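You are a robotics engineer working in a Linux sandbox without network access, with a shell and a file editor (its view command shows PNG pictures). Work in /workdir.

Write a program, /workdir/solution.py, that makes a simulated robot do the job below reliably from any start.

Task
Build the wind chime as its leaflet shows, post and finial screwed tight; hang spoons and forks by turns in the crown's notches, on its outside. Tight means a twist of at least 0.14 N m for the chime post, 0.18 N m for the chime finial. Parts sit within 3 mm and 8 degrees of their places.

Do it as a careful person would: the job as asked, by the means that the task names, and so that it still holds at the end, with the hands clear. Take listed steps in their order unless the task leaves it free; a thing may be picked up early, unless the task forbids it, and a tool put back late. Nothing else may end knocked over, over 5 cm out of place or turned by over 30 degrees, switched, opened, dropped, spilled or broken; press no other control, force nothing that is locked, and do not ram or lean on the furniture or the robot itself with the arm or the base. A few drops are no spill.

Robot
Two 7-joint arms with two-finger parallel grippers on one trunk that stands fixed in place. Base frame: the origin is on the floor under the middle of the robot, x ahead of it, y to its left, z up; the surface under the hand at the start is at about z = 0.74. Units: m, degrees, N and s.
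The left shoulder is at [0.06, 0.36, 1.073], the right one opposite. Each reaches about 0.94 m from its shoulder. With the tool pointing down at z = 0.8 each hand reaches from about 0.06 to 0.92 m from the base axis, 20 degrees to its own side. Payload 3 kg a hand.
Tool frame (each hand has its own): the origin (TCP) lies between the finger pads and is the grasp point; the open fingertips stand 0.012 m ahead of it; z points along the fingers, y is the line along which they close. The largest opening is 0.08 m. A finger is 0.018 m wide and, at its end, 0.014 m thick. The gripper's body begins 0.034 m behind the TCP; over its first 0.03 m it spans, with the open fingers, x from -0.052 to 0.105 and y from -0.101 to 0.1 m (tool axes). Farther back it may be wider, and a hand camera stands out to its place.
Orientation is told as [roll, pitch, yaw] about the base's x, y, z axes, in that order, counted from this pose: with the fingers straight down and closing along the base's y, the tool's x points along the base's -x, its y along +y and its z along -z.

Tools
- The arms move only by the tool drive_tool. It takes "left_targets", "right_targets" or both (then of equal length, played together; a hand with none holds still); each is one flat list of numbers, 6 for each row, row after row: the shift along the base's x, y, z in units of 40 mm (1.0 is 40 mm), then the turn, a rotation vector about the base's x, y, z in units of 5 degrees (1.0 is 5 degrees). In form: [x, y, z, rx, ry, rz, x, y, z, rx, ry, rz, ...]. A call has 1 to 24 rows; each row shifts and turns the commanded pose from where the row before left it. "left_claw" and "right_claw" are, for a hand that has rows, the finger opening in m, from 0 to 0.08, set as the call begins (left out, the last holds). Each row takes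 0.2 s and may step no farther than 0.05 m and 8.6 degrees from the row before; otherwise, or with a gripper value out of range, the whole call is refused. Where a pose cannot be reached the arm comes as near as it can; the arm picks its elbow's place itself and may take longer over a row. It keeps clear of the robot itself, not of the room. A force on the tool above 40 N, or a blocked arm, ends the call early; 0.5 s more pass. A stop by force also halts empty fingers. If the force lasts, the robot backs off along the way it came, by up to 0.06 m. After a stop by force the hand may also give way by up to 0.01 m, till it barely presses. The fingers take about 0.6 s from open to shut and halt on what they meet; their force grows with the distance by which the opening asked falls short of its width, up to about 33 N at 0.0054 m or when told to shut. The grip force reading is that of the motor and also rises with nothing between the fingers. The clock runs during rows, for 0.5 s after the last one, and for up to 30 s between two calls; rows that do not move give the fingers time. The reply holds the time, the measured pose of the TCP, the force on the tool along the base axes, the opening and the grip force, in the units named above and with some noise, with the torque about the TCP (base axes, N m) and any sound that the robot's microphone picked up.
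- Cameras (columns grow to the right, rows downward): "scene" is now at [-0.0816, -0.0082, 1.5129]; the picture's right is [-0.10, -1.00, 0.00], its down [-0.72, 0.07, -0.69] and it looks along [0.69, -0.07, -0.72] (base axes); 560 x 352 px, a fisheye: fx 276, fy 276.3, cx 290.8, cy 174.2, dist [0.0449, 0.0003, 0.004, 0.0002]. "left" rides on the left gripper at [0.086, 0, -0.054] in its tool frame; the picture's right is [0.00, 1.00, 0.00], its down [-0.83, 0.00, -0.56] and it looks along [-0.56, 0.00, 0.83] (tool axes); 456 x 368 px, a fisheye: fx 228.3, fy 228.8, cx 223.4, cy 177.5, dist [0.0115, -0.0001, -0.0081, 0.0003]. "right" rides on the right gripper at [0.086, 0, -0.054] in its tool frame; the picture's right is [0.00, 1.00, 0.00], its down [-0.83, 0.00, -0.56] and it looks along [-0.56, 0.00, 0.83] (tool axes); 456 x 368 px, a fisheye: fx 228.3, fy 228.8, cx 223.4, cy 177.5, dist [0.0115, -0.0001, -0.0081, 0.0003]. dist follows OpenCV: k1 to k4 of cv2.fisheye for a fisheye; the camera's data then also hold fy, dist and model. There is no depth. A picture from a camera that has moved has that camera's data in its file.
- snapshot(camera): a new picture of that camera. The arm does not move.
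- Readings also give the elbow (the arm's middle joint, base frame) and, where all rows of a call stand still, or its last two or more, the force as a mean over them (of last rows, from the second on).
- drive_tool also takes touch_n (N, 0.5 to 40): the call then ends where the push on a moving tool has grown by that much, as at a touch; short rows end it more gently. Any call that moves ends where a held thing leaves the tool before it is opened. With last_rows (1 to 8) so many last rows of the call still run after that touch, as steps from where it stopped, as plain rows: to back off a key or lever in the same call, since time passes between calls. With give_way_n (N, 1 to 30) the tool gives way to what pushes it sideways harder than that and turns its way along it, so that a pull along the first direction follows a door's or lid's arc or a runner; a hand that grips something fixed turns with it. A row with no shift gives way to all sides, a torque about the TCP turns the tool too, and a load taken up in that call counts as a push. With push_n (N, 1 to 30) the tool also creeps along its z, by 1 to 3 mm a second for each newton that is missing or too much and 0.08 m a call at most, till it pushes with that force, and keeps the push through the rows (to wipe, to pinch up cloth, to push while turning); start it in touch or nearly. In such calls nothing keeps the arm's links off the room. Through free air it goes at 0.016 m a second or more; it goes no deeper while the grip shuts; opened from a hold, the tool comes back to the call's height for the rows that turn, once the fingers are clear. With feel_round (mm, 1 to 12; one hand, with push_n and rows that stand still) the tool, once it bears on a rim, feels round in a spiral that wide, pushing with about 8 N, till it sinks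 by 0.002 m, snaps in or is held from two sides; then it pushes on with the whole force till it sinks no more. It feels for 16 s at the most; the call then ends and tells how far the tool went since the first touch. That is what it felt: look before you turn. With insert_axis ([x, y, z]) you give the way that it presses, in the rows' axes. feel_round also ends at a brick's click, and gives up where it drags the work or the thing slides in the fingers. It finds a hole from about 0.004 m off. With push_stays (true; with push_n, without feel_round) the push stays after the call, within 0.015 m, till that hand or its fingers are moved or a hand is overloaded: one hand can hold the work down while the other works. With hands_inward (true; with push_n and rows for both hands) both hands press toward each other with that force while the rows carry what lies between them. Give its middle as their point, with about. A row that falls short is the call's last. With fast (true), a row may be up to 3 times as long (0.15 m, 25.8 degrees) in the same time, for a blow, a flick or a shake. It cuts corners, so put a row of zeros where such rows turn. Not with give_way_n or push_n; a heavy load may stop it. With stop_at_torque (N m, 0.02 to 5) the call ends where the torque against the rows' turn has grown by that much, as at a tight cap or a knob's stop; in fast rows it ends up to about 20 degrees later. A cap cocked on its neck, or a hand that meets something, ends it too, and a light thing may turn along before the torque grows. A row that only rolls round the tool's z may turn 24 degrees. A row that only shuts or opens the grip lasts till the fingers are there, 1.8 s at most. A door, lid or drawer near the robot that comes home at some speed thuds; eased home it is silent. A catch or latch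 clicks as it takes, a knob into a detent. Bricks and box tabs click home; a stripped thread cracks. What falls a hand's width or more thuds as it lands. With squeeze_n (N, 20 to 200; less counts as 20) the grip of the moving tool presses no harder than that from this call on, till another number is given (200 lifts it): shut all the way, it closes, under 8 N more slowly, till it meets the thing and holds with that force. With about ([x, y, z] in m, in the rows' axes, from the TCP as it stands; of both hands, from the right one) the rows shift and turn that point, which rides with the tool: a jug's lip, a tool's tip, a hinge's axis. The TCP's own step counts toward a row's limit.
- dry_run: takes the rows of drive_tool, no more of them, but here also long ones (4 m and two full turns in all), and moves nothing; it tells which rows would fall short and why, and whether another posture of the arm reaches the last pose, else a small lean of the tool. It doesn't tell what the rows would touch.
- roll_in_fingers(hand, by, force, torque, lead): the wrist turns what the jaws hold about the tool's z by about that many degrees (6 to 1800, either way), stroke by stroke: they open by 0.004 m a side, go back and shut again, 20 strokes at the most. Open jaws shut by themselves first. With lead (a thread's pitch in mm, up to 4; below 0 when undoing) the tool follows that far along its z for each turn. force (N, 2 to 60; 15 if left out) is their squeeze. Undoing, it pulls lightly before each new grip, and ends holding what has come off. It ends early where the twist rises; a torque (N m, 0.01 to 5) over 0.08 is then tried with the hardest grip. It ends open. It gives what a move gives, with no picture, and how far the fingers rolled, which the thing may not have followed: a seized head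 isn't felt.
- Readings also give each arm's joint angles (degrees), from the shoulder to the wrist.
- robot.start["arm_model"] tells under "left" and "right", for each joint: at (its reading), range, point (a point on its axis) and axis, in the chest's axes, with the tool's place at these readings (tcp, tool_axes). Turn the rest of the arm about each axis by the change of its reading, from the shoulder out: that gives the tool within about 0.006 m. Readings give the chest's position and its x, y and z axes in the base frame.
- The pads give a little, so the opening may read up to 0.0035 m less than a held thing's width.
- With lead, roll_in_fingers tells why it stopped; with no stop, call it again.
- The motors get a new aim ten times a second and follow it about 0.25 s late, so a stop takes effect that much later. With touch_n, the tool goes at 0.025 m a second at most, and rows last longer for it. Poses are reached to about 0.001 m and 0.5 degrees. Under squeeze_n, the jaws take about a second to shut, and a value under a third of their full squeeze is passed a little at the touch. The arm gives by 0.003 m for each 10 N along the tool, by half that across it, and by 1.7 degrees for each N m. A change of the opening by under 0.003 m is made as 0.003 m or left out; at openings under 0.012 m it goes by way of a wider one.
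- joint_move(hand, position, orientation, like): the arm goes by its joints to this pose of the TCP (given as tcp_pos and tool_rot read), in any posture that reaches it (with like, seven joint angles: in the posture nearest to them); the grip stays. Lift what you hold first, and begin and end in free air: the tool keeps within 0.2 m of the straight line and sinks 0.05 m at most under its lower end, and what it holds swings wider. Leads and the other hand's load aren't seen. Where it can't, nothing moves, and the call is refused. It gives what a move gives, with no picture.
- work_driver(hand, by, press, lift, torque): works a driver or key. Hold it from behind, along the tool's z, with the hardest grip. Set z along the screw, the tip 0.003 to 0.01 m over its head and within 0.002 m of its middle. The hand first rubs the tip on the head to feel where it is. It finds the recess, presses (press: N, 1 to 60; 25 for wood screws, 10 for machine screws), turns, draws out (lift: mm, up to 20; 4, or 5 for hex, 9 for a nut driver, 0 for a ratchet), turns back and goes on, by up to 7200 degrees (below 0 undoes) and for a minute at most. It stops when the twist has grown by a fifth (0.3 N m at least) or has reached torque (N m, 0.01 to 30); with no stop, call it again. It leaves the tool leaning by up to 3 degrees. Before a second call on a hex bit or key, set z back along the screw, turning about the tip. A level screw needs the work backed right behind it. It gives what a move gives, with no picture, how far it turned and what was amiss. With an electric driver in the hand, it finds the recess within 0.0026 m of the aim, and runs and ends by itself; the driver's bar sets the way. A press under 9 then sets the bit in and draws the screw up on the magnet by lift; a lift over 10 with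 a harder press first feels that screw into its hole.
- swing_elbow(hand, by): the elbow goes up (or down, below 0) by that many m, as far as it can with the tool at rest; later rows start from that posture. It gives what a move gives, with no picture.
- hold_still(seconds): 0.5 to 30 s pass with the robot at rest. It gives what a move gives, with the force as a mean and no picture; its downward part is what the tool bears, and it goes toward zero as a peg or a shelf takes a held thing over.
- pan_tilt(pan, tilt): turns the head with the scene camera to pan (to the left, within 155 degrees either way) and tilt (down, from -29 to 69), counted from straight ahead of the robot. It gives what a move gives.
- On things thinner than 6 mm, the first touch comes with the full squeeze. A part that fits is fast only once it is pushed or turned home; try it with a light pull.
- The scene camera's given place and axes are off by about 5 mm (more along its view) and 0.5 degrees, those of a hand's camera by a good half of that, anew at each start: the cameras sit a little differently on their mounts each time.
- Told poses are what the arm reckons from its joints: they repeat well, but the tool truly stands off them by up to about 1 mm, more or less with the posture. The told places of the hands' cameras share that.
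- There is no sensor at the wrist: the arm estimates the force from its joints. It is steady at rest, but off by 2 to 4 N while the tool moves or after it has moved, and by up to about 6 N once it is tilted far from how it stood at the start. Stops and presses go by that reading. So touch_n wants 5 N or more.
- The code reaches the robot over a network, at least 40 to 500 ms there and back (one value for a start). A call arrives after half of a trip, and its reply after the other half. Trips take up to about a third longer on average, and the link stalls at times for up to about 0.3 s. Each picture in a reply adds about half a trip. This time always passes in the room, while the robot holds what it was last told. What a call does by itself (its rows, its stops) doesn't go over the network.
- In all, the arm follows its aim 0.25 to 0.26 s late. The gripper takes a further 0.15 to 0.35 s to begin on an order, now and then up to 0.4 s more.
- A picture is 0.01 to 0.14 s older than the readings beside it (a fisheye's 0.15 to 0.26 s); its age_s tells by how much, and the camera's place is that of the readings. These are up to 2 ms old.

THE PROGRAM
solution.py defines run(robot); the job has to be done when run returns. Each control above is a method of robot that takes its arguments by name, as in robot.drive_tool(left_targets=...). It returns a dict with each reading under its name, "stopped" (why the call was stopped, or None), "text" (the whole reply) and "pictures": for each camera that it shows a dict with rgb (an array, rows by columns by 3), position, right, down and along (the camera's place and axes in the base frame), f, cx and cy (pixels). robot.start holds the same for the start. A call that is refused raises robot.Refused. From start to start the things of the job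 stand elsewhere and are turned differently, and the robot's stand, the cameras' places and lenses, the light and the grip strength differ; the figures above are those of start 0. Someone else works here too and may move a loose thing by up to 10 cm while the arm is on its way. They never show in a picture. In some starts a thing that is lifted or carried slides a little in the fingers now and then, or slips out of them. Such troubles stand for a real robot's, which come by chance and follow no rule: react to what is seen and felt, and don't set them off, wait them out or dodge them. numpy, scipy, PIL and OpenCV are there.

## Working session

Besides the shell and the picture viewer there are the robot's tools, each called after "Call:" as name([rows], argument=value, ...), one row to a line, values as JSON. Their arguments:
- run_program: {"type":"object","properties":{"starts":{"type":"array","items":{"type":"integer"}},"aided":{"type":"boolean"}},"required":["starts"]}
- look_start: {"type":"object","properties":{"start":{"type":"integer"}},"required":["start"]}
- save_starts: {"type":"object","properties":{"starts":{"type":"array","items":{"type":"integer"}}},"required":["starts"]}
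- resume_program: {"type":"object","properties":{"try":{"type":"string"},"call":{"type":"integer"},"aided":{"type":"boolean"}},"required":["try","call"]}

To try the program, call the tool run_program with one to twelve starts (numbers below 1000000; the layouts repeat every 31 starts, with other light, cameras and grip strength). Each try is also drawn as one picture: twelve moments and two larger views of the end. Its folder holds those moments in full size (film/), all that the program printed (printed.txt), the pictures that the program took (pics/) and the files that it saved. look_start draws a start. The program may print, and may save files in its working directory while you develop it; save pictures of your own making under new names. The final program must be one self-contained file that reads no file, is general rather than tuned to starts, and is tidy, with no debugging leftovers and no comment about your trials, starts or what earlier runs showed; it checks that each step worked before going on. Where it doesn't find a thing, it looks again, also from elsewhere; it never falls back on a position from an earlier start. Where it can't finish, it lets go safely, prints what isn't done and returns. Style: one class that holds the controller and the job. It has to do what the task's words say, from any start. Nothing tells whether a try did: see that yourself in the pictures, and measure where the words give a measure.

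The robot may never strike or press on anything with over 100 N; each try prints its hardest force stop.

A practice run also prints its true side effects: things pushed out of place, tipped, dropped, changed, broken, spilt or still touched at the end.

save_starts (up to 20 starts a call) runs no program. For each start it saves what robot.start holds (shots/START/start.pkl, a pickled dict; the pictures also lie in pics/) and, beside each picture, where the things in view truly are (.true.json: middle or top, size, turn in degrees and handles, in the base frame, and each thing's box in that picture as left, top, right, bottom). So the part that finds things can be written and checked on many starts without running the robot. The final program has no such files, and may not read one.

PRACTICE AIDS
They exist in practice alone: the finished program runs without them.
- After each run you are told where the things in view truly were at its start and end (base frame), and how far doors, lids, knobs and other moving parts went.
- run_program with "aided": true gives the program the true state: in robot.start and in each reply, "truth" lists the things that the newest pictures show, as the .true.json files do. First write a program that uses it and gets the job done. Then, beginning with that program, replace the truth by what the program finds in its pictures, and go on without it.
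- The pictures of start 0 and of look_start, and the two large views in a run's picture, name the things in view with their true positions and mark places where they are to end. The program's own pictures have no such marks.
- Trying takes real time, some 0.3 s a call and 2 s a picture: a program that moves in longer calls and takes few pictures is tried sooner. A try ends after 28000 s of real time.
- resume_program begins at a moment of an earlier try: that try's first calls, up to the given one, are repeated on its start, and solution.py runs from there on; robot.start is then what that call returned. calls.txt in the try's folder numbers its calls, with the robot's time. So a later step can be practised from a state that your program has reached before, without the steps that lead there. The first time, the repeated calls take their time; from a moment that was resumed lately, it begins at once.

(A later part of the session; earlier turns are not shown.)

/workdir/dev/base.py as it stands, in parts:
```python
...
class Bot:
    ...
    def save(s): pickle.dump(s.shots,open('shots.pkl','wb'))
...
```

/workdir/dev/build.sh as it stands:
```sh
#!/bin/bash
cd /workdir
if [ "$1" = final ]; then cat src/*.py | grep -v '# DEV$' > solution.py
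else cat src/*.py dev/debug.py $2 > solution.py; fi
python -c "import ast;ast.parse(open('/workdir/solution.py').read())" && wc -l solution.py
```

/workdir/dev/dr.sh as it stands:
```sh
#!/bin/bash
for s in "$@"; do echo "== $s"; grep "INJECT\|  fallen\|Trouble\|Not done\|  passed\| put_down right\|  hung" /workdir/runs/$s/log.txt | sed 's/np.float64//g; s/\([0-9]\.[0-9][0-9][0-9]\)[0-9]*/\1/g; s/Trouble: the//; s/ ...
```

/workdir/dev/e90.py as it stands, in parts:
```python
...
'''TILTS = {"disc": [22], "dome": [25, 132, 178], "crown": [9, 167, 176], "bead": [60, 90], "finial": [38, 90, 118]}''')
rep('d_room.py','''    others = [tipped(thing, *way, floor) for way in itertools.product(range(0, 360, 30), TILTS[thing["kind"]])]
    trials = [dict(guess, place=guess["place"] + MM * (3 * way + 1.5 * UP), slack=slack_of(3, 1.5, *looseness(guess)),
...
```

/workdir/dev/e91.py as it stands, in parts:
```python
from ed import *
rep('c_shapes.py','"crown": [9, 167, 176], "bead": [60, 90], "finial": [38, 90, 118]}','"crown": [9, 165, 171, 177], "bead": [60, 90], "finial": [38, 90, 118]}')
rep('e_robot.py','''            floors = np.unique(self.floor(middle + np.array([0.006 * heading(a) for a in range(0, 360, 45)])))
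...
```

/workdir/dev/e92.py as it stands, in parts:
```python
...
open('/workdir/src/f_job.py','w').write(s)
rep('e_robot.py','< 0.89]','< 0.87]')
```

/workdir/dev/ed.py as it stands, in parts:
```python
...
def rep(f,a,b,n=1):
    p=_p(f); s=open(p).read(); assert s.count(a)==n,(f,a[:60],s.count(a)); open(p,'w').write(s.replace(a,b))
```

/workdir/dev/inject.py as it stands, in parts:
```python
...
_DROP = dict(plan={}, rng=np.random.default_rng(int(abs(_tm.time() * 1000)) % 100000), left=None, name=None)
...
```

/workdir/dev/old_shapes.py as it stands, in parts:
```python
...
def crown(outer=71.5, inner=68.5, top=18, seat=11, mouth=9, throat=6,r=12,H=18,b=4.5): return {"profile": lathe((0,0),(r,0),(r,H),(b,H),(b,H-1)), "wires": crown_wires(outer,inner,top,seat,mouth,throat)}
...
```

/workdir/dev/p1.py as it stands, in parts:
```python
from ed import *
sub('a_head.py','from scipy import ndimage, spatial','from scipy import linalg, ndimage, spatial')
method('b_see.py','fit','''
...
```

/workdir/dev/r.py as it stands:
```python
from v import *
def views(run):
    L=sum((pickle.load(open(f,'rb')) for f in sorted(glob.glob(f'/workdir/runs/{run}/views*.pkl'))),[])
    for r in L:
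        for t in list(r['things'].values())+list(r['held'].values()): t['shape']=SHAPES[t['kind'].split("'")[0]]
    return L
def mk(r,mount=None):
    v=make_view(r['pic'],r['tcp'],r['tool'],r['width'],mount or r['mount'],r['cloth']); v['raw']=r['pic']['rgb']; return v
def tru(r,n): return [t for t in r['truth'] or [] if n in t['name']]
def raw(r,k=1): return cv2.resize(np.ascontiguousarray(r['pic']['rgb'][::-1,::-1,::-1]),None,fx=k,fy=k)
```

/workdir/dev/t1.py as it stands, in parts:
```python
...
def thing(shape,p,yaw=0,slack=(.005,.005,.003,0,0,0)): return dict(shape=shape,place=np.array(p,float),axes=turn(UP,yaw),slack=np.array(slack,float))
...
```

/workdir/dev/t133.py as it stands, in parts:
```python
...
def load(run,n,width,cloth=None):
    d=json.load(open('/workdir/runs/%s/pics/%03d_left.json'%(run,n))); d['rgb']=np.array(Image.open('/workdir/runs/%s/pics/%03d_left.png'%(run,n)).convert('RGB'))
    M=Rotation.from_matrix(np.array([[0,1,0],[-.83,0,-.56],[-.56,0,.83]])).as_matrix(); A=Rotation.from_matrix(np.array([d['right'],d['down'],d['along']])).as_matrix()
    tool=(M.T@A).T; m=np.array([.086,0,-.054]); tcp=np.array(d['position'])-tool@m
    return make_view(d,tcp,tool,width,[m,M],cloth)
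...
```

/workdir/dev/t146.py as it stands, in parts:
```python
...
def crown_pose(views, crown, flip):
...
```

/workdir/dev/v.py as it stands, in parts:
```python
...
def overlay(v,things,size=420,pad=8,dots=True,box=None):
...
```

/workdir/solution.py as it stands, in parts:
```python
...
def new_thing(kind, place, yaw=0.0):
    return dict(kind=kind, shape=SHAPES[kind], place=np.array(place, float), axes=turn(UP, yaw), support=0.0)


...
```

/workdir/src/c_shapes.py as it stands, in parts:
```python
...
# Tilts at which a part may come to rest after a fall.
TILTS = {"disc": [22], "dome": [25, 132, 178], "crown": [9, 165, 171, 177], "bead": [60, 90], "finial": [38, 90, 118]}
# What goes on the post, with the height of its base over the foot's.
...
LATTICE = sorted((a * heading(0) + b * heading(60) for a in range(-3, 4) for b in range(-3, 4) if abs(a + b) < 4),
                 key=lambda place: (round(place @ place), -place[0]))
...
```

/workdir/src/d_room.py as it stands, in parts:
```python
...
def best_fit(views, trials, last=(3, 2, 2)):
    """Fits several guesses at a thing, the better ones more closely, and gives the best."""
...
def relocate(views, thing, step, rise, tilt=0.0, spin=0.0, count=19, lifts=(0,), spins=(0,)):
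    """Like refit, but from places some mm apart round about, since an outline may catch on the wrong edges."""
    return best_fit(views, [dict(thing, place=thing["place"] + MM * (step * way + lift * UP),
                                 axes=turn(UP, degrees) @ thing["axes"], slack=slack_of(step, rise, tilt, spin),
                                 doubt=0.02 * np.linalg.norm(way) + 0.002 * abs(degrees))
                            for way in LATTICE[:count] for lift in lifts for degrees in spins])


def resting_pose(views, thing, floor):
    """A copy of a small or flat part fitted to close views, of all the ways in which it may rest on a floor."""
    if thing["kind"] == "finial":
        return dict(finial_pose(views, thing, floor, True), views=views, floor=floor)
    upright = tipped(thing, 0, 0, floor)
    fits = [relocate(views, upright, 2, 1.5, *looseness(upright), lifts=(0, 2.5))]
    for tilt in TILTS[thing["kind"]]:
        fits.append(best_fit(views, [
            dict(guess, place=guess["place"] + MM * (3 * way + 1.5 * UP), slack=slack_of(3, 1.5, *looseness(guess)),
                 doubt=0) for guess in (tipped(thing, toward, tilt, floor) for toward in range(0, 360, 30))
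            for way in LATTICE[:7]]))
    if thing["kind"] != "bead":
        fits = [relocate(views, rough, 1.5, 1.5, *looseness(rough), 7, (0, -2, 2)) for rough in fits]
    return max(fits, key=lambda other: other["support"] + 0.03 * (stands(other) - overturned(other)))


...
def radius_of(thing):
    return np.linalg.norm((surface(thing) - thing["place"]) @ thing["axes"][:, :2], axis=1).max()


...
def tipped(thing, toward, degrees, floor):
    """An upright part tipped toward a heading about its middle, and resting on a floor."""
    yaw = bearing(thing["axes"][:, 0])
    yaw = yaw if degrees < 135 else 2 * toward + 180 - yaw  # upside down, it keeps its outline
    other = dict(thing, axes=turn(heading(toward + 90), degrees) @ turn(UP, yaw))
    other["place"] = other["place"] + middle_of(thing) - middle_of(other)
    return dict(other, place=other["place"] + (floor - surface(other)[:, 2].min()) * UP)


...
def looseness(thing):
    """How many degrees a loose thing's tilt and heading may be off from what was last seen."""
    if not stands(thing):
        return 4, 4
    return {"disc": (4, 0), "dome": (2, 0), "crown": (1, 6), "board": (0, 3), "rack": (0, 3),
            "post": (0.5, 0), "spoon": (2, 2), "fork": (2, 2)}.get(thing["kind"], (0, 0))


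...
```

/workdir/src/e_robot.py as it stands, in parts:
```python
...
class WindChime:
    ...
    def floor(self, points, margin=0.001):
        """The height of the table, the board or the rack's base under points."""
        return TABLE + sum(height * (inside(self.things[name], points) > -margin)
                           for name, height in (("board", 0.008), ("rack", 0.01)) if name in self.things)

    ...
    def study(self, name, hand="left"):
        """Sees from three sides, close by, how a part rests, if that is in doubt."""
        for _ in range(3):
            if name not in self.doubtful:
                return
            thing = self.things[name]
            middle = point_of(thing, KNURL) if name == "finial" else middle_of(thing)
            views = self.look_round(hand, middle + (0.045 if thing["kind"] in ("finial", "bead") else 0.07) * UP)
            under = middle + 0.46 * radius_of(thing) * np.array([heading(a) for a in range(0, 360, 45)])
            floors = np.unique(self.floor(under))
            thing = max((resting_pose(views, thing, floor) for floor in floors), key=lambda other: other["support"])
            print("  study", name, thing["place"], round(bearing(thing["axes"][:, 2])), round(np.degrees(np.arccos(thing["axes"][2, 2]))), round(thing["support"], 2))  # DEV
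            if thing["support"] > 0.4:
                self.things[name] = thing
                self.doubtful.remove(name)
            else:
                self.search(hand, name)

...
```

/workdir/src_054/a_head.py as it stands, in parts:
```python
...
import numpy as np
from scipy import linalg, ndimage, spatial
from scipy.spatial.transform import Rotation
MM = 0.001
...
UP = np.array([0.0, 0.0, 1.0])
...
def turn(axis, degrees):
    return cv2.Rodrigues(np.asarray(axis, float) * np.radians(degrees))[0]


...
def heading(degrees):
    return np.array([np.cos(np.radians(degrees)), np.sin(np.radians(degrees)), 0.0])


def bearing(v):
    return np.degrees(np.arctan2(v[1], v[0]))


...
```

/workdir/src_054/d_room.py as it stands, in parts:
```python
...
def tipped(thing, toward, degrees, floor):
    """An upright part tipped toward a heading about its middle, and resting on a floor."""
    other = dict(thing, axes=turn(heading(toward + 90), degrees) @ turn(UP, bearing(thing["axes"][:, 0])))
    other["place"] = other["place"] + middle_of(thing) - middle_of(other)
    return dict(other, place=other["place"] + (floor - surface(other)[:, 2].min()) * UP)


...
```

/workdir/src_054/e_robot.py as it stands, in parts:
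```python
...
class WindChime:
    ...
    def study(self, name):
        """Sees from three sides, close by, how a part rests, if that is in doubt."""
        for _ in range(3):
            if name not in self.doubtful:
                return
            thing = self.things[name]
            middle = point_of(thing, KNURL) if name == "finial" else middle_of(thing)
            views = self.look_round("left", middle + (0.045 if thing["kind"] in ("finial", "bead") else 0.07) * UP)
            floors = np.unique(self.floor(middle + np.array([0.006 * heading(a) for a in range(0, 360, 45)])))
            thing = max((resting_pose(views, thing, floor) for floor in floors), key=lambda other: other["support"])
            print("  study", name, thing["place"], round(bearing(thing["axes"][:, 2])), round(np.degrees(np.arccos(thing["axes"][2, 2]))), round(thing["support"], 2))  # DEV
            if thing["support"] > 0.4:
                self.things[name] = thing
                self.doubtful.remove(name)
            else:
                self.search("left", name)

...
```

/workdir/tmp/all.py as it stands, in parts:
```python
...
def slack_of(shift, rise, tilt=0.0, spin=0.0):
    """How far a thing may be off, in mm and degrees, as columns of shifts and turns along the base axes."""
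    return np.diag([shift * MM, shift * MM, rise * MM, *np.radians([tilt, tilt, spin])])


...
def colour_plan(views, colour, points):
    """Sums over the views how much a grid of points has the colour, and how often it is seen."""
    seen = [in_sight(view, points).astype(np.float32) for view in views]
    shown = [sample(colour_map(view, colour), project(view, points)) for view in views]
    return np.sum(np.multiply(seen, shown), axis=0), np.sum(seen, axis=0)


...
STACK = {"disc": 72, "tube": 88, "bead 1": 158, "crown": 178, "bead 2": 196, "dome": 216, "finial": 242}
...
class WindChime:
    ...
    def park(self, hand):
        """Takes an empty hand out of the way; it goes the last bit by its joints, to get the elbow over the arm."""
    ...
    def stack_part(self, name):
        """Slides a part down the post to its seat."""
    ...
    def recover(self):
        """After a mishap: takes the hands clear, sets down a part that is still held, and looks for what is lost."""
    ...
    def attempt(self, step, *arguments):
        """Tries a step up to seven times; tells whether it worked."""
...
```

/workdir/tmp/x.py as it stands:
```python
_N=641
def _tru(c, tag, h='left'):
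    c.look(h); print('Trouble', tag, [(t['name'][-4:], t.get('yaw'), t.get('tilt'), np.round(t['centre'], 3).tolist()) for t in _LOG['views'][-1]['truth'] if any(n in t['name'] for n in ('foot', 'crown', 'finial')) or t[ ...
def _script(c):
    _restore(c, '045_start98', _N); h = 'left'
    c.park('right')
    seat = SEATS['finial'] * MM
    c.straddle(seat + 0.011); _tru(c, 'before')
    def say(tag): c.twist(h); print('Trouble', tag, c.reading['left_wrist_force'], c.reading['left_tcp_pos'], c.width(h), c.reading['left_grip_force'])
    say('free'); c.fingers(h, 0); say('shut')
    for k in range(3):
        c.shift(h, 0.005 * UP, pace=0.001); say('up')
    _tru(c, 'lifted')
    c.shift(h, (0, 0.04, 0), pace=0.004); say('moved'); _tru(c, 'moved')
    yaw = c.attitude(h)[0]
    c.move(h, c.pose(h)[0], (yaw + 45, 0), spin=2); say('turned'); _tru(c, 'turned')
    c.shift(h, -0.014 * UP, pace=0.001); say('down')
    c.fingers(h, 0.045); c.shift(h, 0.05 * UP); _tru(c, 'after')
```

```bash
cd /workdir/dev; cat > e93.py <<'EOF'
from ed import *
rep('a_head.py','from scipy import linalg, ndimage, spatial','from scipy import linalg, ndimage, optimize, spatial')
rep('c_shapes.py','"crown": [9, 165, 171, 177]','"crown": [0, 180]')
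rep('d_room.py','''def resting_pose(views, thing, floor):''','''def crown_pose(views, crown, floor, flip):
    """A copy of the crown, upright or flipped but maybe aslant, fitted first by the colour of its rim and spokes."""
    ends = 75.8 * np.array([heading(a + 22.5) for a in range(0, 361, 45)])
    sides = np.linspace(ends[:-1], ends[1:], 6)[:-1]
    skeleton = MM * np.vstack([*np.linspace(0.2 * ends, 0.9 * ends, 6) + 1.5 * UP, *sides + 2 * UP,
                               *sides[[0, 1, 4]] + 11 * UP])

    def axes(pose):
        return Rotation.from_euler("zxy", pose[3:].T, degrees=True).as_matrix()

    def cost(poses):
        total, seen = colour_plan(views, "copper", poses[:3].T[:, None] + skeleton @ axes(poses).transpose(0, 2, 1))
        return -total.sum(1) / (seen.sum(1) + 20)

    middle = np.r_[crown["place"][:2], floor + (0.029 if flip else 0.015), 0, flip, 0]
    spans = np.array([0.025, 0.025, 0.02, 30, 24, 24])
    pose = optimize.differential_evolution(cost, np.c_[middle - spans, middle + spans], popsize=40, maxiter=80, tol=0,
                                           seed=0, polish=False, updating="deferred", vectorized=True).x
    return dict(crown, place=pose[:3], axes=axes(pose))


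def tipped_pose(views, thing, floor, tilt):
    """A copy of a part fitted from guesses that are tipped by some degrees, any way round."""
    guesses = [tipped(thing, toward, tilt, floor) for toward in range(0, 360, 30)]
    return best_fit(views, [dict(guess, place=guess["place"] + MM * (3 * way + 1.5 * UP), doubt=0,
                                 slack=slack_of(3, 1.5, *looseness(guess))) for guess in guesses for way in LATTICE[:7]])


def resting_pose(views, thing, floor):''')
s=open('/workdir/src/d_room.py').read()
a,b=s.index('    fits = [relocate(views, upright, 2'),s.index('    return max(fits, key=lambda other: other["support"] + 0.03')
s=s[:a]+'''    fits = [relocate(views, upright, 2, 1.5, *looseness(upright), lifts=(0, 2.5))]
    fits += [(crown_pose if thing["kind"] == "crown" else tipped_pose)(views, thing, floor, tilt)
             for tilt in TILTS[thing["kind"]]]
    if thing["kind"] != "bead":
        fits = [relocate(views, rough, 1.5, 1.5, *looseness(rough), 7, (0, -2, 2)) for rough in fits]
'''+s[b:]
open('/workdir/src/d_room.py','w').write(s)
rep('d_room.py','''    yaw = bearing(thing["axes"][:, 0])
    yaw = yaw if degrees < 135 else 2 * toward + 180 - yaw  # upside down, it keeps its outline
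    other = dict(thing, axes=turn(heading(toward + 90), degrees) @ turn(UP, yaw))
''','''    other = dict(thing, axes=turn(heading(toward + 90), degrees) @ turn(UP, bearing(thing["axes"][:, 0])))
''')
rep('e_robot.py','''            under = middle + 0.46 * radius_of(thing) * np.array([heading(a) for a in range(0, 360, 45)])
            floors = np.unique(self.floor(under))
''','''            floors = np.unique(self.floor(middle + np.array([0.006 * heading(a) for a in range(0, 360, 45)])))
''')
EOF
python e93.py; cat > t147.py <<'EOF'
from r import *
tri=pickle.load(open('/workdir/tmp/crown_tri.pkl','rb'))
if sys.argv[1]=='0':
  for T3 in tri[2:20:4]:
    f=resting_pose([mk(r) for r in T3],T3[0]['things']['crown'],.748); print(f['place'],f['axes'][2,2].round(2),round(f['support'],2))
for run in sorted(glob.glob('/workdir/runs/043_*'))[int(sys.argv[1])::2][:5]:
    L=[r for r in views(run.split('/')[-1]) if r['stage'].endswith('close_in left crown')][:3]
    V=[mk(r) for r in L]; g=L[0]['things']['crown']
    fs=[relocate(V,crown_pose(V,g,.748,k),1.5,1.5,4,4,7,(0,-2,2)) for k in (0,180)]
    f=resting_pose(V,g,.748); print(run[-3:],[round(x['support'],2) for x in fs],f['place'],f['axes'][2,2].round(3),round(f['support'],2))
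EOF
(python t147.py 0 > ../tmp/o0 & python t147.py 1 > ../tmp/o1; wait); cat ../tmp/o0 ../tmp/o1; cat inject.py x7.py
```

```text
[ 0.7093 -0.0338  0.7709] -0.97 0.48
[ 0.7095 -0.0341  0.7708] -0.97 0.51
[ 0.7094 -0.0339  0.7708] -0.97 0.51
[ 0.7094 -0.0339  0.7708] -0.97 0.52
[ 0.7094 -0.0341  0.7707] -0.97 0.51
t73 [0.54, 0.3] [0.8002 0.0905 0.7478] 1.0 0.54
t75 [0.62, 0.45] [0.7998 0.2402 0.7471] 1.0 0.62
t77 [0.59, 0.42] [0.7968 0.1832 0.7469] 1.0 0.59
t79 [0.57, 0.36] [0.8004 0.0897 0.7474] 1.0 0.57
t81 [0.52, 0.33] [0.8498 0.1397 0.7474] 1.0 0.52
t74 [0.58, 0.4] [0.8006 0.2403 0.7477] 1.0 0.58
t76 [0.59, 0.41] [0.8436 0.1991 0.7473] 1.0 0.59
t78 [0.5, 0.35] [0.8001 0.141  0.7469] 1.0 0.51
t80 [0.5, 0.34] [0.8003 0.2406 0.7478] 1.0 0.5
t82 [0.6, 0.41] [0.8007 0.1399 0.7474] 1.0 0.6

# ======== practice only: let go of what is held somewhere on its way, to try the recovery
_DROP = dict(plan={}, rng=np.random.default_rng(int(abs(_tm.time() * 1000)) % 100000), left=None, name=None)
_drive = WindChime.drive
def _drive2(self, hand, rows, width=None, **options):
    held = self.held.get(hand)
    if held is None or held.get('name') is None:
        return _drive(self, hand, rows, width, **options)
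    if _DROP['name'] != held['name'] or _DROP['left'] is None:
        _DROP['name'] = held['name']
        _DROP['left'] = _DROP['plan'].pop(held['name'], 1e9)
    steps = np.cumsum(np.linalg.norm(np.array(rows)[:, :3], axis=1))
    if steps[-1] < _DROP['left'] or 'touch_n' in options:
        _DROP['left'] -= steps[-1]
        return _drive(self, hand, rows, width, **options)
    k = int(np.searchsorted(steps, _DROP['left']))
    _DROP['left'] = None
    _drive(self, hand, list(rows[:k + 1]), width)
    print('INJECT', held['name'], self.pose(hand)[0])
    self.reading = self.robot.drive_tool(**{hand + '_targets': [0] * 18, hand + '_claw': min(self.width(hand) + 0.012, 0.08)})
    self.reading = self.robot.drive_tool(**{hand + "_targets": [0] * 30, hand + "_claw": 0})
    return _drive(self, hand, [[0] * 6] * 2)
WindChime.drive = _drive2
def _script(c):
    rng = _DROP['rng']; parts = rng.uniform() < _PARTS
    steps = [(None, c.survey), (None, c.place_foot), ('post', c.fit_post)] + [(n, lambda n=n: c.stack_part(n)) for n in list(STACK)[:-1]] + [('finial', c.fit_finial), (None, c.count_notches)]
    for name, s in steps:
        if parts and name and rng.uniform() < {'post': .25, 'finial': 1}.get(name, .5): _DROP['plan'][name] = rng.uniform(0.03, 0.7 if name != 'finial' else 0.9)
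        ok = c.attempt(s); _DROP['plan'].clear(); _DROP['left'] = None
        if not ok: print('Not done:', name); c.attempt(c.leave_off); return
    if parts: return
    for k, name in enumerate(SLOTS):
        if rng.uniform() < 0.6: _DROP['plan'][name] = rng.uniform(0.02, 0.6)
        ok = _try(c, c.hang, name, n=6); _DROP['plan'].clear(); _DROP['left'] = None
        if not ok:
            c.lost.clear(); print('Not done:', name)
            if c.held: break
            c.recover()
    c.park('right')
```

```bash
cd /workdir; cat > dev/x9.py <<'EOF'
def _script(c):
    rng = _DROP['rng']; counts = {'disc': 1, 'crown': 2, 'dome': 3}
    sight = WindChime.sight_tip
    def st(self, *a):
        name = self.held['left']['name']
        if counts.get(name, 0) > 0:
            counts[name] -= 1; _DROP['name'] = name; _DROP['left'] = rng.uniform(.1, .5)
        return sight(self, *a)
    WindChime.sight_tip = st
    for s in (c.survey, c.place_foot, c.fit_post):
        if not c.attempt(s): return print('Not done: early')
    for name in list(STACK)[:-1]:
        for again in range(6):
            try:
                if again: c.recover()
                c.stack_part(name); break
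            except (RuntimeError, ValueError, LookupError, c.robot.Refused) as e:
                print('Trouble:', e)
                if not isinstance(e, RuntimeError): print(_tb.format_exc())
                if any(w in str(e) for w in ('not to be found', 'out of reach', 'could not be grasped')): return print('Not done:', name)
        else: return print('Not done:', name)
        _DROP['left'] = None
    c.park('left')
EOF
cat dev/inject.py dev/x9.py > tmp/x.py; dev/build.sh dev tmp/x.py
```

```text
2477 solution.py
```

Call:
run_program(starts=[0,2,4,6,8,10,13,17], aided=true)

```text
start 0: the program ran to its end; ended at 521 s after 282 calls; force stops 0; side effects: chime clapper on the floor; picture: runs/057_start0/film.png
truly, at the start (base frame, m): chime foot middle [0.718, -0.135, 0.757], turned 70.0 degrees; clapper disc middle [0.64, 0.195, 0.756], turned -90.0 degrees; copper tube middle [0.775, 0.215, 0.783], turned -90.0 degrees; chime bead middle [0.646, 0.282, 0.75], turned -10.0 degrees; copper crown middle [0.8, 0.09, 0.757], turned -90.0 degrees; chime bead middle [0.667, 0.327, 0.75], turned 177.0 degrees; chime dome middle [0.67, 0.065, 0.761], turned -90.0 degrees; chime spoon middle [0.702, -0.295, 0.831], turned -85.0 degrees; chime fork middle [0.784, -0.316, 0.831], turned -85.0 degrees; chime spoon middle [0.707, -0.349, 0.831], turned -85.0 degrees; chime fork middle [0.789, -0.37, 0.831], turned -85.0 degrees; chime spoon middle [0.711, -0.403, 0.831], turned -85.0 degrees; chime fork middle [0.794, -0.424, 0.831], turned -85.0 degrees; chime spoon middle [0.716, -0.457, 0.831], turned -85.0 degrees; chime fork middle [0.798, -0.478, 0.831], turned -85.0 degrees; chime post middle [0.845, 0.215, 0.864], turned -90.0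 degrees
truly, at the end (base frame, m): chime foot middle [0.604, -0.082, 0.757], turned 63.0 degrees; clapper disc middle [0.353, -0.31, 0.008], turned 130.0 degrees; copper tube middle [0.775, 0.215, 0.783], turned -90.0 degrees; chime bead middle [0.646, 0.282, 0.75], turned -10.0 degrees; copper crown middle [0.8, 0.09, 0.757], turned -90.0 degrees; chime bead middle [0.667, 0.327, 0.75], turned 177.0 degrees; chime dome middle [0.67, 0.065, 0.761], turned -90.0 degrees; chime spoon middle [0.702, -0.295, 0.831], turned -85.0 degrees; chime fork middle [0.784, -0.316, 0.831], turned -85.0 degrees; chime spoon middle [0.707, -0.349, 0.831], turned -85.0 degrees; chime fork middle [0.789, -0.37, 0.831], turned -85.0 degrees; chime spoon middle [0.711, -0.403, 0.831], turned -85.0 degrees; chime fork middle [0.794, -0.424, 0.831], turned -85.0 degrees; chime spoon middle [0.716, -0.457, 0.831], turned -85.0 degrees; chime fork middle [0.798, -0.478, 0.831], turned -85.0 degrees; chime post middle [0.604, -0.082, 0.878], turned -130.0 degrees
Trouble: the disc is not to be found
Not done: disc

END cpu 26

start 2: the program ran to its end; ended at 486 s after 253 calls; force stops 0; side effects: none; picture: runs/057_start2/film.png
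truly, at the start (base frame, m): chime foot middle [0.774, -0.035, 0.757], turned 63.0 degrees; clapper disc middle [0.654, 0.303, 0.756], turned -107.0 degrees; copper tube middle [0.825, 0.315, 0.783], turned -90.0 degrees; chime bead middle [0.768, 0.315, 0.758], turned -90.0 degrees; copper crown middle [0.85, 0.19, 0.757], turned -90.0 degrees; chime bead middle [0.718, 0.391, 0.75], turned -24.0 degrees; chime dome middle [0.735, 0.197, 0.761], turned -2.0 degrees; chime spoon middle [0.709, -0.187, 0.831], turned -88.0 degrees; chime fork middle [0.79, -0.212, 0.831], turned -88.0 degrees; chime spoon middle [0.71, -0.241, 0.831], turned -88.0 degrees; chime fork middle [0.791, -0.266, 0.831], turned -88.0 degrees; chime spoon middle [0.712, -0.295, 0.831], turned -88.0 degrees; chime fork middle [0.793, -0.32, 0.831], turned -88.0 degrees; chime spoon middle [0.714, -0.349, 0.831], turned -88.0 degrees; chime fork middle [0.795, -0.374, 0.831], turned -88.0 degrees; chime post middle [0.895, 0.315, 0.864], turned -90.0 degrees
truly, at the end (base frame, m): chime foot middle [0.645, -0.012, 0.757], turned 47.0 degrees; clapper disc middle [0.679, 0.039, 0.758], turned -135.0 degrees; copper tube middle [0.825, 0.315, 0.783], turned -90.0 degrees; chime bead middle [0.768, 0.315, 0.758], turned -90.0 degrees; copper crown middle [0.85, 0.19, 0.757], turned -90.0 degrees; chime bead middle [0.718, 0.391, 0.75], turned -24.0 degrees; chime dome middle [0.735, 0.197, 0.761], turned -2.0 degrees; chime spoon middle [0.709, -0.187, 0.831], turned -88.0 degrees; chime fork middle [0.79, -0.212, 0.831], turned -88.0 degrees; chime spoon middle [0.71, -0.241, 0.831], turned -88.0 degrees; chime fork middle [0.791, -0.266, 0.831], turned -88.0 degrees; chime spoon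 middle [0.712, -0.295, 0.831], turned -88.0 degrees; chime fork middle [0.793, -0.32, 0.831], turned -88.0 degrees; chime spoon middle [0.714, -0.349, 0.831], turned -88.0 degrees; chime fork middle [0.795, -0.374, 0.831], turned -88.0 degrees; chime post middle [0.645, -0.012, 0.878], turned -122.0 degrees
Trouble: the disc is not to be found
Not done: disc

END cpu 24

start 4: the program ran to its end; ended at 498 s after 242 calls; force stops 0; side effects: none; picture: runs/057_start4/film.png
truly, at the start (base frame, m): chime foot middle [0.781, -0.027, 0.757], turned -145.0 degrees; clapper disc middle [0.619, 0.351, 0.755], turned -4.0 degrees; copper tube middle [0.824, 0.323, 0.783], turned -88.0 degrees; chime bead middle [0.761, 0.423, 0.75], turned 64.0 degrees; copper crown middle [0.853, 0.199, 0.757], turned -88.0 degrees; chime bead middle [0.66, 0.218, 0.758], turned -88.0 degrees; chime dome middle [0.724, 0.17, 0.761], turned -88.0 degrees; chime spoon middle [0.774, -0.214, 0.831], turned -90.0 degrees; chime fork middle [0.854, -0.241, 0.831], turned -90.0 degrees; chime spoon middle [0.774, -0.268, 0.831], turned -90.0 degrees; chime fork middle [0.855, -0.295, 0.831], turned -90.0 degrees; chime spoon middle [0.775, -0.322, 0.831], turned -90.0 degrees; chime fork middle [0.855, -0.349, 0.831], turned -90.0 degrees; chime spoon middle [0.775, -0.376, 0.831], turned -90.0 degrees; chime fork middle [0.856, -0.403, 0.831], turned -90.0 degrees; chime post middle [0.894, 0.325, 0.864], turned -88.0 degrees
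truly, at the end (base frame, m): chime foot middle [0.65, -0.049, 0.757], turned -169.0 degrees; clapper disc middle [0.606, -0.114, 0.749], turned -61.0 degrees; copper tube middle [0.824, 0.323, 0.783], turned -88.0 degrees; chime bead middle [0.761, 0.423, 0.75], turned 64.0 degrees; copper crown middle [0.853, 0.199, 0.757], turned -88.0 degrees; chime bead middle [0.66, 0.218, 0.758], turned -88.0 degrees; chime dome middle [0.724, 0.17, 0.761], turned -88.0 degrees; chime spoon middle [0.774, -0.214, 0.831], turned -90.0 degrees; chime fork middle [0.854, -0.241, 0.831], turned -90.0 degrees; chime spoon middle [0.774, -0.268, 0.831], turned -90.0 degrees; chime fork middle [0.855, -0.295, 0.831], turned -90.0 degrees; chime spoon middle [0.775, -0.322, 0.831], turned -90.0 degrees; chime fork middle [0.855, -0.349, 0.831], turned -90.0 degrees; chime spoon middle [0.775, -0.376, 0.831], turned -90.0 degrees; chime fork middle [0.856, -0.403, 0.831], turned -90.0 degrees; chime post middle [0.65, -0.049, 0.878], turned -149.0 degrees
Trouble: the disc could not be grasped
Not done: disc

END cpu 36

start 6: the program ran to its end; ended at 1447 s after 892 calls; force stops 0; side effects: none; picture: runs/057_start6/film.png
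truly, at the start (base frame, m): chime foot middle [0.772, -0.114, 0.757], turned 113.0 degrees; clapper disc middle [0.594, 0.221, 0.756], turned -23.0 degrees; copper tube middle [0.775, 0.215, 0.783], turned -90.0 degrees; chime bead middle [0.645, 0.321, 0.75], turned -67.0 degrees; copper crown middle [0.8, 0.09, 0.757], turned -90.0 degrees; chime bead middle [0.681, 0.142, 0.758], turned -108.0 degrees; chime dome middle [0.67, 0.065, 0.761], turned -90.0 degrees; chime spoon middle [0.675, -0.307, 0.831], turned -64.0 degrees; chime fork middle [0.759, -0.298, 0.831], turned -64.0 degrees; chime spoon middle [0.698, -0.356, 0.831], turned -64.0 degrees; chime fork middle [0.783, -0.347, 0.831], turned -64.0 degrees; chime spoon middle [0.722, -0.405, 0.831], turned -64.0 degrees; chime fork middle [0.806, -0.396, 0.831], turned -64.0 degrees; chime spoon middle [0.745, -0.454, 0.831], turned -64.0 degrees; chime fork middle [0.829, -0.444, 0.831], turned -64.0 degrees; chime post middle [0.845, 0.215, 0.864], turned -90.0 degrees
truly, at the end (base frame, m): chime foot middle [0.601, -0.08, 0.757], turned 58.0 degrees; clapper disc middle [0.601, -0.08, 0.82], turned -91.0 degrees; copper tube middle [0.601, -0.08, 0.863], turned 180.0 degrees; chime bead middle [0.602, -0.08, 0.946], turned -102.0 degrees; copper crown middle [0.601, -0.08, 0.927], turned -62.0 degrees; chime bead middle [0.601, -0.08, 0.908], turned -137.0 degrees; chime dome middle [0.601, -0.08, 0.969], turned -62.0 degrees; chime spoon middle [0.675, -0.307, 0.831], turned -64.0 degrees; chime fork middle [0.759, -0.298, 0.831], turned -64.0 degrees; chime spoon middle [0.698, -0.356, 0.831], turned -64.0 degrees; chime fork middle [0.783, -0.347, 0.831], turned -64.0 degrees; chime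 spoon middle [0.722, -0.405, 0.831], turned -64.0 degrees; chime fork middle [0.806, -0.396, 0.831], turned -64.0 degrees; chime spoon middle [0.745, -0.454, 0.831], turned -64.0 degrees; chime fork middle [0.829, -0.444, 0.831], turned -64.0 degrees; chime post middle [0.601, -0.08, 0.878], turned -165.0 degrees

END cpu 60

start 8: the program ran to its end; ended at 848 s after 457 calls; force stops 0; side effects: none; picture: runs/057_start8/film.png
truly, at the start (base frame, m): chime foot middle [0.771, -0.024, 0.757], turned -60.0 degrees; clapper disc middle [0.592, 0.292, 0.756], turned 14.0 degrees; copper tube middle [0.775, 0.315, 0.783], turned -90.0 degrees; chime bead middle [0.688, 0.401, 0.75], turned 133.0 degrees; copper crown middle [0.8, 0.19, 0.757], turned -90.0 degrees; chime bead middle [0.618, 0.428, 0.75], turned 60.0 degrees; chime dome middle [0.67, 0.165, 0.761], turned -90.0 degrees; chime spoon middle [0.733, -0.225, 0.831], turned -109.0 degrees; chime fork middle [0.799, -0.277, 0.831], turned -109.0 degrees; chime spoon middle [0.715, -0.276, 0.831], turned -109.0 degrees; chime fork middle [0.782, -0.328, 0.831], turned -109.0 degrees; chime spoon middle [0.698, -0.327, 0.831], turned -109.0 degrees; chime fork middle [0.764, -0.379, 0.831], turned -109.0 degrees; chime spoon middle [0.68, -0.378, 0.831], turned -109.0 degrees; chime fork middle [0.746, -0.43, 0.831], turned -109.0 degrees; chime post middle [0.845, 0.315, 0.864], turned -90.0 degrees
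truly, at the end (base frame, m): chime foot middle [0.6, 0.002, 0.757], turned -90.0 degrees; clapper disc middle [0.6, 0.001, 0.82], turned -38.0 degrees; copper tube middle [0.601, 0.001, 0.863], turned -170.0 degrees; chime bead middle [0.601, 0.002, 0.908], turned 162.0 degrees; copper crown middle [0.674, 0.047, 0.789], turned -97.0 degrees; chime bead middle [0.618, 0.428, 0.75], turned 60.0 degrees; chime dome middle [0.683, 0.164, 0.761], turned -89.0 degrees; chime spoon middle [0.733, -0.225, 0.831], turned -109.0 degrees; chime fork middle [0.799, -0.277, 0.831], turned -109.0 degrees; chime spoon middle [0.715, -0.276, 0.831], turned -109.0 degrees; chime fork middle [0.782, -0.328, 0.831], turned -109.0 degrees; chime spoon middle [0.698, -0.327, 0.831], turned -109.0 degrees; chime fork middle [0.764, -0.379, 0.831], turned -109.0 degrees; chime spoon middle [0.68, -0.378, 0.831], turned -109.0 degrees; chime fork middle [0.746, -0.43, 0.831], turned -109.0 degrees; chime post middle [0.6, 0.002, 0.878], turned -150.0 degrees
Trouble: the crown is not to be found
Not done: crown

END cpu 44

start 10: the program ran to its end; ended at 1817 s after 885 calls; force stops 0; side effects: none; picture: runs/057_start10/film.png
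truly, at the start (base frame, m): chime foot middle [0.761, -0.163, 0.757], turned -170.0 degrees; clapper disc middle [0.66, 0.146, 0.756], turned -139.0 degrees; copper tube middle [0.825, 0.165, 0.783], turned -90.0 degrees; chime bead middle [0.768, 0.165, 0.758], turned -90.0 degrees; copper crown middle [0.85, 0.04, 0.757], turned -90.0 degrees; chime bead middle [0.738, 0.245, 0.75], turned -52.0 degrees; chime dome middle [0.72, 0.015, 0.761], turned -90.0 degrees; chime spoon middle [0.748, -0.343, 0.831], turned -117.0 degrees; chime fork middle [0.806, -0.405, 0.831], turned -117.0 degrees; chime spoon middle [0.723, -0.391, 0.831], turned -117.0 degrees; chime fork middle [0.781, -0.453, 0.831], turned -117.0 degrees; chime spoon middle [0.698, -0.439, 0.831], turned -117.0 degrees; chime fork middle [0.756, -0.501, 0.831], turned -117.0 degrees; chime spoon middle [0.673, -0.487, 0.831], turned -117.0 degrees; chime fork middle [0.731, -0.549, 0.831], turned -117.0 degrees; chime post middle [0.895, 0.165, 0.864], turned -90.0 degrees
truly, at the end (base frame, m): chime foot middle [0.645, -0.123, 0.757], turned 159.0 degrees; clapper disc middle [0.646, -0.123, 0.82], turned 42.0 degrees; copper tube middle [0.646, -0.123, 0.863], turned 175.0 degrees; chime bead middle [0.646, -0.123, 0.908], turned -75.0 degrees; copper crown middle [0.646, -0.123, 0.927], turned 73.0 degrees; chime bead middle [0.646, -0.124, 0.946], turned -24.0 degrees; chime dome middle [0.645, -0.123, 0.969], turned -62.0 degrees; chime spoon middle [0.748, -0.343, 0.831], turned -118.0 degrees; chime fork middle [0.806, -0.405, 0.831], turned -118.0 degrees; chime spoon middle [0.723, -0.391, 0.831], turned -118.0 degrees; chime fork middle [0.781, -0.453, 0.831], turned -118.0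 degrees; chime spoon middle [0.698, -0.439, 0.831], turned -118.0 degrees; chime fork middle [0.756, -0.501, 0.831], turned -118.0 degrees; chime spoon middle [0.673, -0.487, 0.831], turned -118.0 degrees; chime post middle [0.645, -0.123, 0.878], turned -157.0 degrees; chime finial middle [0.657, 0.274, 0.753], turned 112.0 degrees

END cpu 66

start 13: the program ran to its end; ended at 669 s after 368 calls; force stops 0; side effects: none; picture: runs/057_start13/film.png
truly, at the start (base frame, m): chime foot middle [0.819, 0.028, 0.757], turned -3.0 degrees; clapper disc middle [0.585, 0.427, 0.753], turned 60.0 degrees; copper tube middle [0.775, 0.365, 0.783], turned -90.0 degrees; chime bead middle [0.699, 0.327, 0.758], turned -49.0 degrees; copper crown middle [0.8, 0.24, 0.757], turned -90.0 degrees; chime bead middle [0.718, 0.462, 0.75], turned -161.0 degrees; chime dome middle [0.67, 0.215, 0.761], turned -90.0 degrees; chime spoon middle [0.63, -0.141, 0.831], turned -76.0 degrees; chime fork middle [0.714, -0.15, 0.831], turned -76.0 degrees; chime spoon middle [0.643, -0.194, 0.831], turned -76.0 degrees; chime fork middle [0.727, -0.202, 0.831], turned -76.0 degrees; chime spoon middle [0.655, -0.246, 0.831], turned -76.0 degrees; chime fork middle [0.74, -0.255, 0.831], turned -76.0 degrees; chime spoon middle [0.668, -0.299, 0.831], turned -76.0 degrees; chime fork middle [0.752, -0.307, 0.831], turned -76.0 degrees; chime post middle [0.845, 0.365, 0.864], turned -90.0 degrees
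truly, at the end (base frame, m): chime foot middle [0.594, 0.062, 0.757], turned -8.0 degrees; clapper disc middle [0.639, 0.167, 0.756], turned -99.0 degrees; copper tube middle [0.775, 0.365, 0.783], turned -90.0 degrees; chime bead middle [0.699, 0.327, 0.758], turned -49.0 degrees; copper crown middle [0.8, 0.24, 0.757], turned -90.0 degrees; chime bead middle [0.718, 0.462, 0.75], turned -161.0 degrees; chime dome middle [0.684, 0.245, 0.761], turned -90.0 degrees; chime spoon middle [0.63, -0.141, 0.831], turned -76.0 degrees; chime fork middle [0.714, -0.15, 0.831], turned -76.0 degrees; chime spoon middle [0.643, -0.194, 0.831], turned -76.0 degrees; chime fork middle [0.727, -0.202, 0.831], turned -76.0 degrees; chime spoon middle [0.655, -0.246, 0.831], turned -76.0 degrees; chime fork middle [0.74, -0.255, 0.831], turned -76.0 degrees; chime spoon middle [0.668, -0.299, 0.831], turned -76.0 degrees; chime fork middle [0.752, -0.307, 0.831], turned -76.0 degrees; chime post middle [0.594, 0.062, 0.878], turned -121.0 degrees
Trouble: the disc could not be grasped
Not done: disc

END cpu 37

start 17: the program ran to its end; ended at 1218 s after 565 calls; force stops 0; side effects: none; picture: runs/057_start17/film.png
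truly, at the start (base frame, m): chime foot middle [0.783, -0.143, 0.757], turned 177.0 degrees; clapper disc middle [0.64, 0.195, 0.756], turned -90.0 degrees; copper tube middle [0.775, 0.215, 0.783], turned -90.0 degrees; chime bead middle [0.69, 0.304, 0.75], turned 152.0 degrees; copper crown middle [0.8, 0.09, 0.757], turned -90.0 degrees; chime bead middle [0.635, 0.124, 0.758], turned 12.0 degrees; chime dome middle [0.67, 0.065, 0.761], turned -90.0 degrees; chime spoon middle [0.749, -0.281, 0.831], turned -114.0 degrees; chime fork middle [0.811, -0.339, 0.831], turned -114.0 degrees; chime spoon middle [0.727, -0.33, 0.831], turned -114.0 degrees; chime fork middle [0.789, -0.389, 0.831], turned -114.0 degrees; chime spoon middle [0.705, -0.38, 0.831], turned -114.0 degrees; chime fork middle [0.767, -0.438, 0.831], turned -114.0 degrees; chime spoon middle [0.683, -0.429, 0.831], turned -114.0 degrees; chime fork middle [0.744, -0.487, 0.831], turned -114.0 degrees; chime post middle [0.845, 0.215, 0.864], turned -90.0 degrees
truly, at the end (base frame, m): chime foot middle [0.614, -0.09, 0.757], turned 141.0 degrees; clapper disc middle [0.614, -0.09, 0.82], turned -91.0 degrees; copper tube middle [0.614, -0.091, 0.863], turned 174.0 degrees; copper crown middle [0.613, -0.091, 0.927], turned -107.0 degrees; chime dome middle [0.67, -0.032, 0.756], turned 54.0 degrees; chime spoon middle [0.713, -0.381, 0.831], turned -114.0 degrees; chime fork middle [0.774, -0.439, 0.831], turned -114.0 degrees; chime spoon middle [0.69, -0.43, 0.831], turned -114.0 degrees; chime fork middle [0.752, -0.489, 0.831], turned -114.0 degrees; chime spoon middle [0.668, -0.479, 0.831], turned -114.0 degrees; chime fork middle [0.729, -0.538, 0.831], turned -114.0 degrees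; chime spoon middle [0.646, -0.528, 0.831], turned -114.0 degrees; chime fork middle [0.707, -0.587, 0.831], turned -114.0 degrees; chime finial middle [0.599, 0.322, 0.756], turned -73.0 degrees; chime parts board middle [0.73, 0.13, 0.752], turned -90.0 degrees; cutlery stand middle [0.709, -0.484, 0.809], turned -114.0 degrees
Trouble: the dome is out of reach
Not done: dome

END cpu 55
```

```bash
cd /workdir; for s in 0 2 4 6 8 10 13 17; do echo "== $s"; grep -E "INJECT|Trouble|  study [a-z]+ \[|turn_over|passed|pinch " runs/057_start$s/log.txt | sed 's/np.float64//g; s/  */ /g; s/Trouble: the//' | grep -v slipped | cut -c1-70 | uniq | head -22 | tr '\n' ';'; echo; done; cd dev; cat > t148.py <<'EOF'
from r import *
ims=[]
for s,p in ((2,(.679,.039,.758)),(4,(.606,-.114,.749)),(13,(.639,.167,.756)),(8,(.674,.047,.789)),(17,(.67,-.032,.756))):
    L=views('057_start%d'%s)[-14:]
    L=sorted(L,key=lambda r:np.linalg.norm(r['tcp']-p))[:4:3]
    for r in L:
        v=mk(r); d=np.linalg.norm(v['eye']-p); ims.append(overlay(v,[new_thing('bead',p)],240,dots=False,box=(p,228*.11/d)))
save(ims[::2]+ims[1::2],5)
EOF
python t148.py
```

```text
== 0
 study finial [0.5454 0.0736 0.7527] -13 90 0.67;INJECT disc [ 0.5908 -0.0979 1.0411]; study disc [0.8566 0.135 0.7473] -103 1 0.21; disc is not to be found;
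== 2
 study finial [0.6775 0.1352 0.7607] -136 90 0.65;INJECT disc [0.6749 0.0343 1.0409]; disc is not to be found;
== 4
INJECT disc [ 0.6254 -0.0847 1.0401]; study disc [ 0.6044 -0.1154 0.7493] 98 2 0.42; study disc [ 0.6044 -0.1161 0.7477] 79 4 0.42; study disc [ 0.6044 -0.116 0.748 ] 77 3 0.42; disc could not be grasped;
== 6
 study finial [ 0.6341 -0.0429 0.758 ] 114 118 0.71;INJECT disc [0.5962 0.1107 1.029 ]; study disc [0.5963 0.1103 0.7482] 152 0 0.63;INJECT crown [0.7448 0.0433 1.0401]; study crown [0.7485 0.0431 0.7543] -15 6 0.56;INJECT crown [0.7479 0.0405 1.0037]; study crown [0.7589 0.0362 0.7474] 12 0 0.6;INJECT dome [ 0.6003 -0.0813 1.0162];
== 8
 study finial [0.6499 0.0834 0.7527] 112 90 0.63;INJECT disc [0.6001 0.1695 1.0402]; study disc [0.6004 0.1693 0.7486] -136 0 0.59; study disc [0.6003 0.17 0.7486] -113 0 0.59;INJECT crown [0.6489 0.0607 1.0405]; crown is not to be found;
== 10
 study finial [ 0.6647 -0.0927 0.758 ] 169 118 0.75;INJECT disc [0.6628 0.0342 1.0409]; study disc [0.6523 0.0349 0.7482] -175 0 0.64; study disc [0.6515 0.0346 0.748 ] -175 0 0.64;INJECT crown [ 0.7948 -0.0039 1.017 ]; study crown [ 0.7935 -0.0038 0.76 ] -17 11 0.65;INJECT crown [ 0.6469 -0.1662 1.0399]; study crown [ 0.6366 -0.2761 0.7582] -128 180 0.6; #706 turn_over crown [0.6461, -0.1223, 0.7401]; passed [ 0.6 -0.1 0.1] [ 0.4 -0.2 -0.3] 0.7;
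== 13
 study finial [0.5924 0.1583 0.7607] -6 90 0.52; study disc [0.6142 0.4829 0.7396] -108 0 0.65;INJECT disc [0.6111 0.0913 1.0414]; study disc [0.6385 0.1672 0.7594] 123 3 0.44; study disc [0.6384 0.1669 0.758 ] 109 6 0.41; study disc [0.6385 0.1674 0.7598] 123 1 0.49; disc could not be grasped;
== 17
 study finial [0.6035 0.039 0.748 ] 0 0 0.8;INJECT disc [0.6312 0.1014 0.9231]; study disc [0.6196 0.096 0.7597] -133 16 0.59;INJECT crown [ 0.613 -0.0904 1.0417];INJECT dome [ 0.6568 -0.0036 1.0488]; study dome [ 0.9678 -0.2805 0.7631] -167 130 0.36; study dome [ 0.9551 -0.205 0.7548] -30 26 0.48; study dome [ 0.9515 -0.0516 0.7543] -3 26 0.81; dome is out of reach;
```

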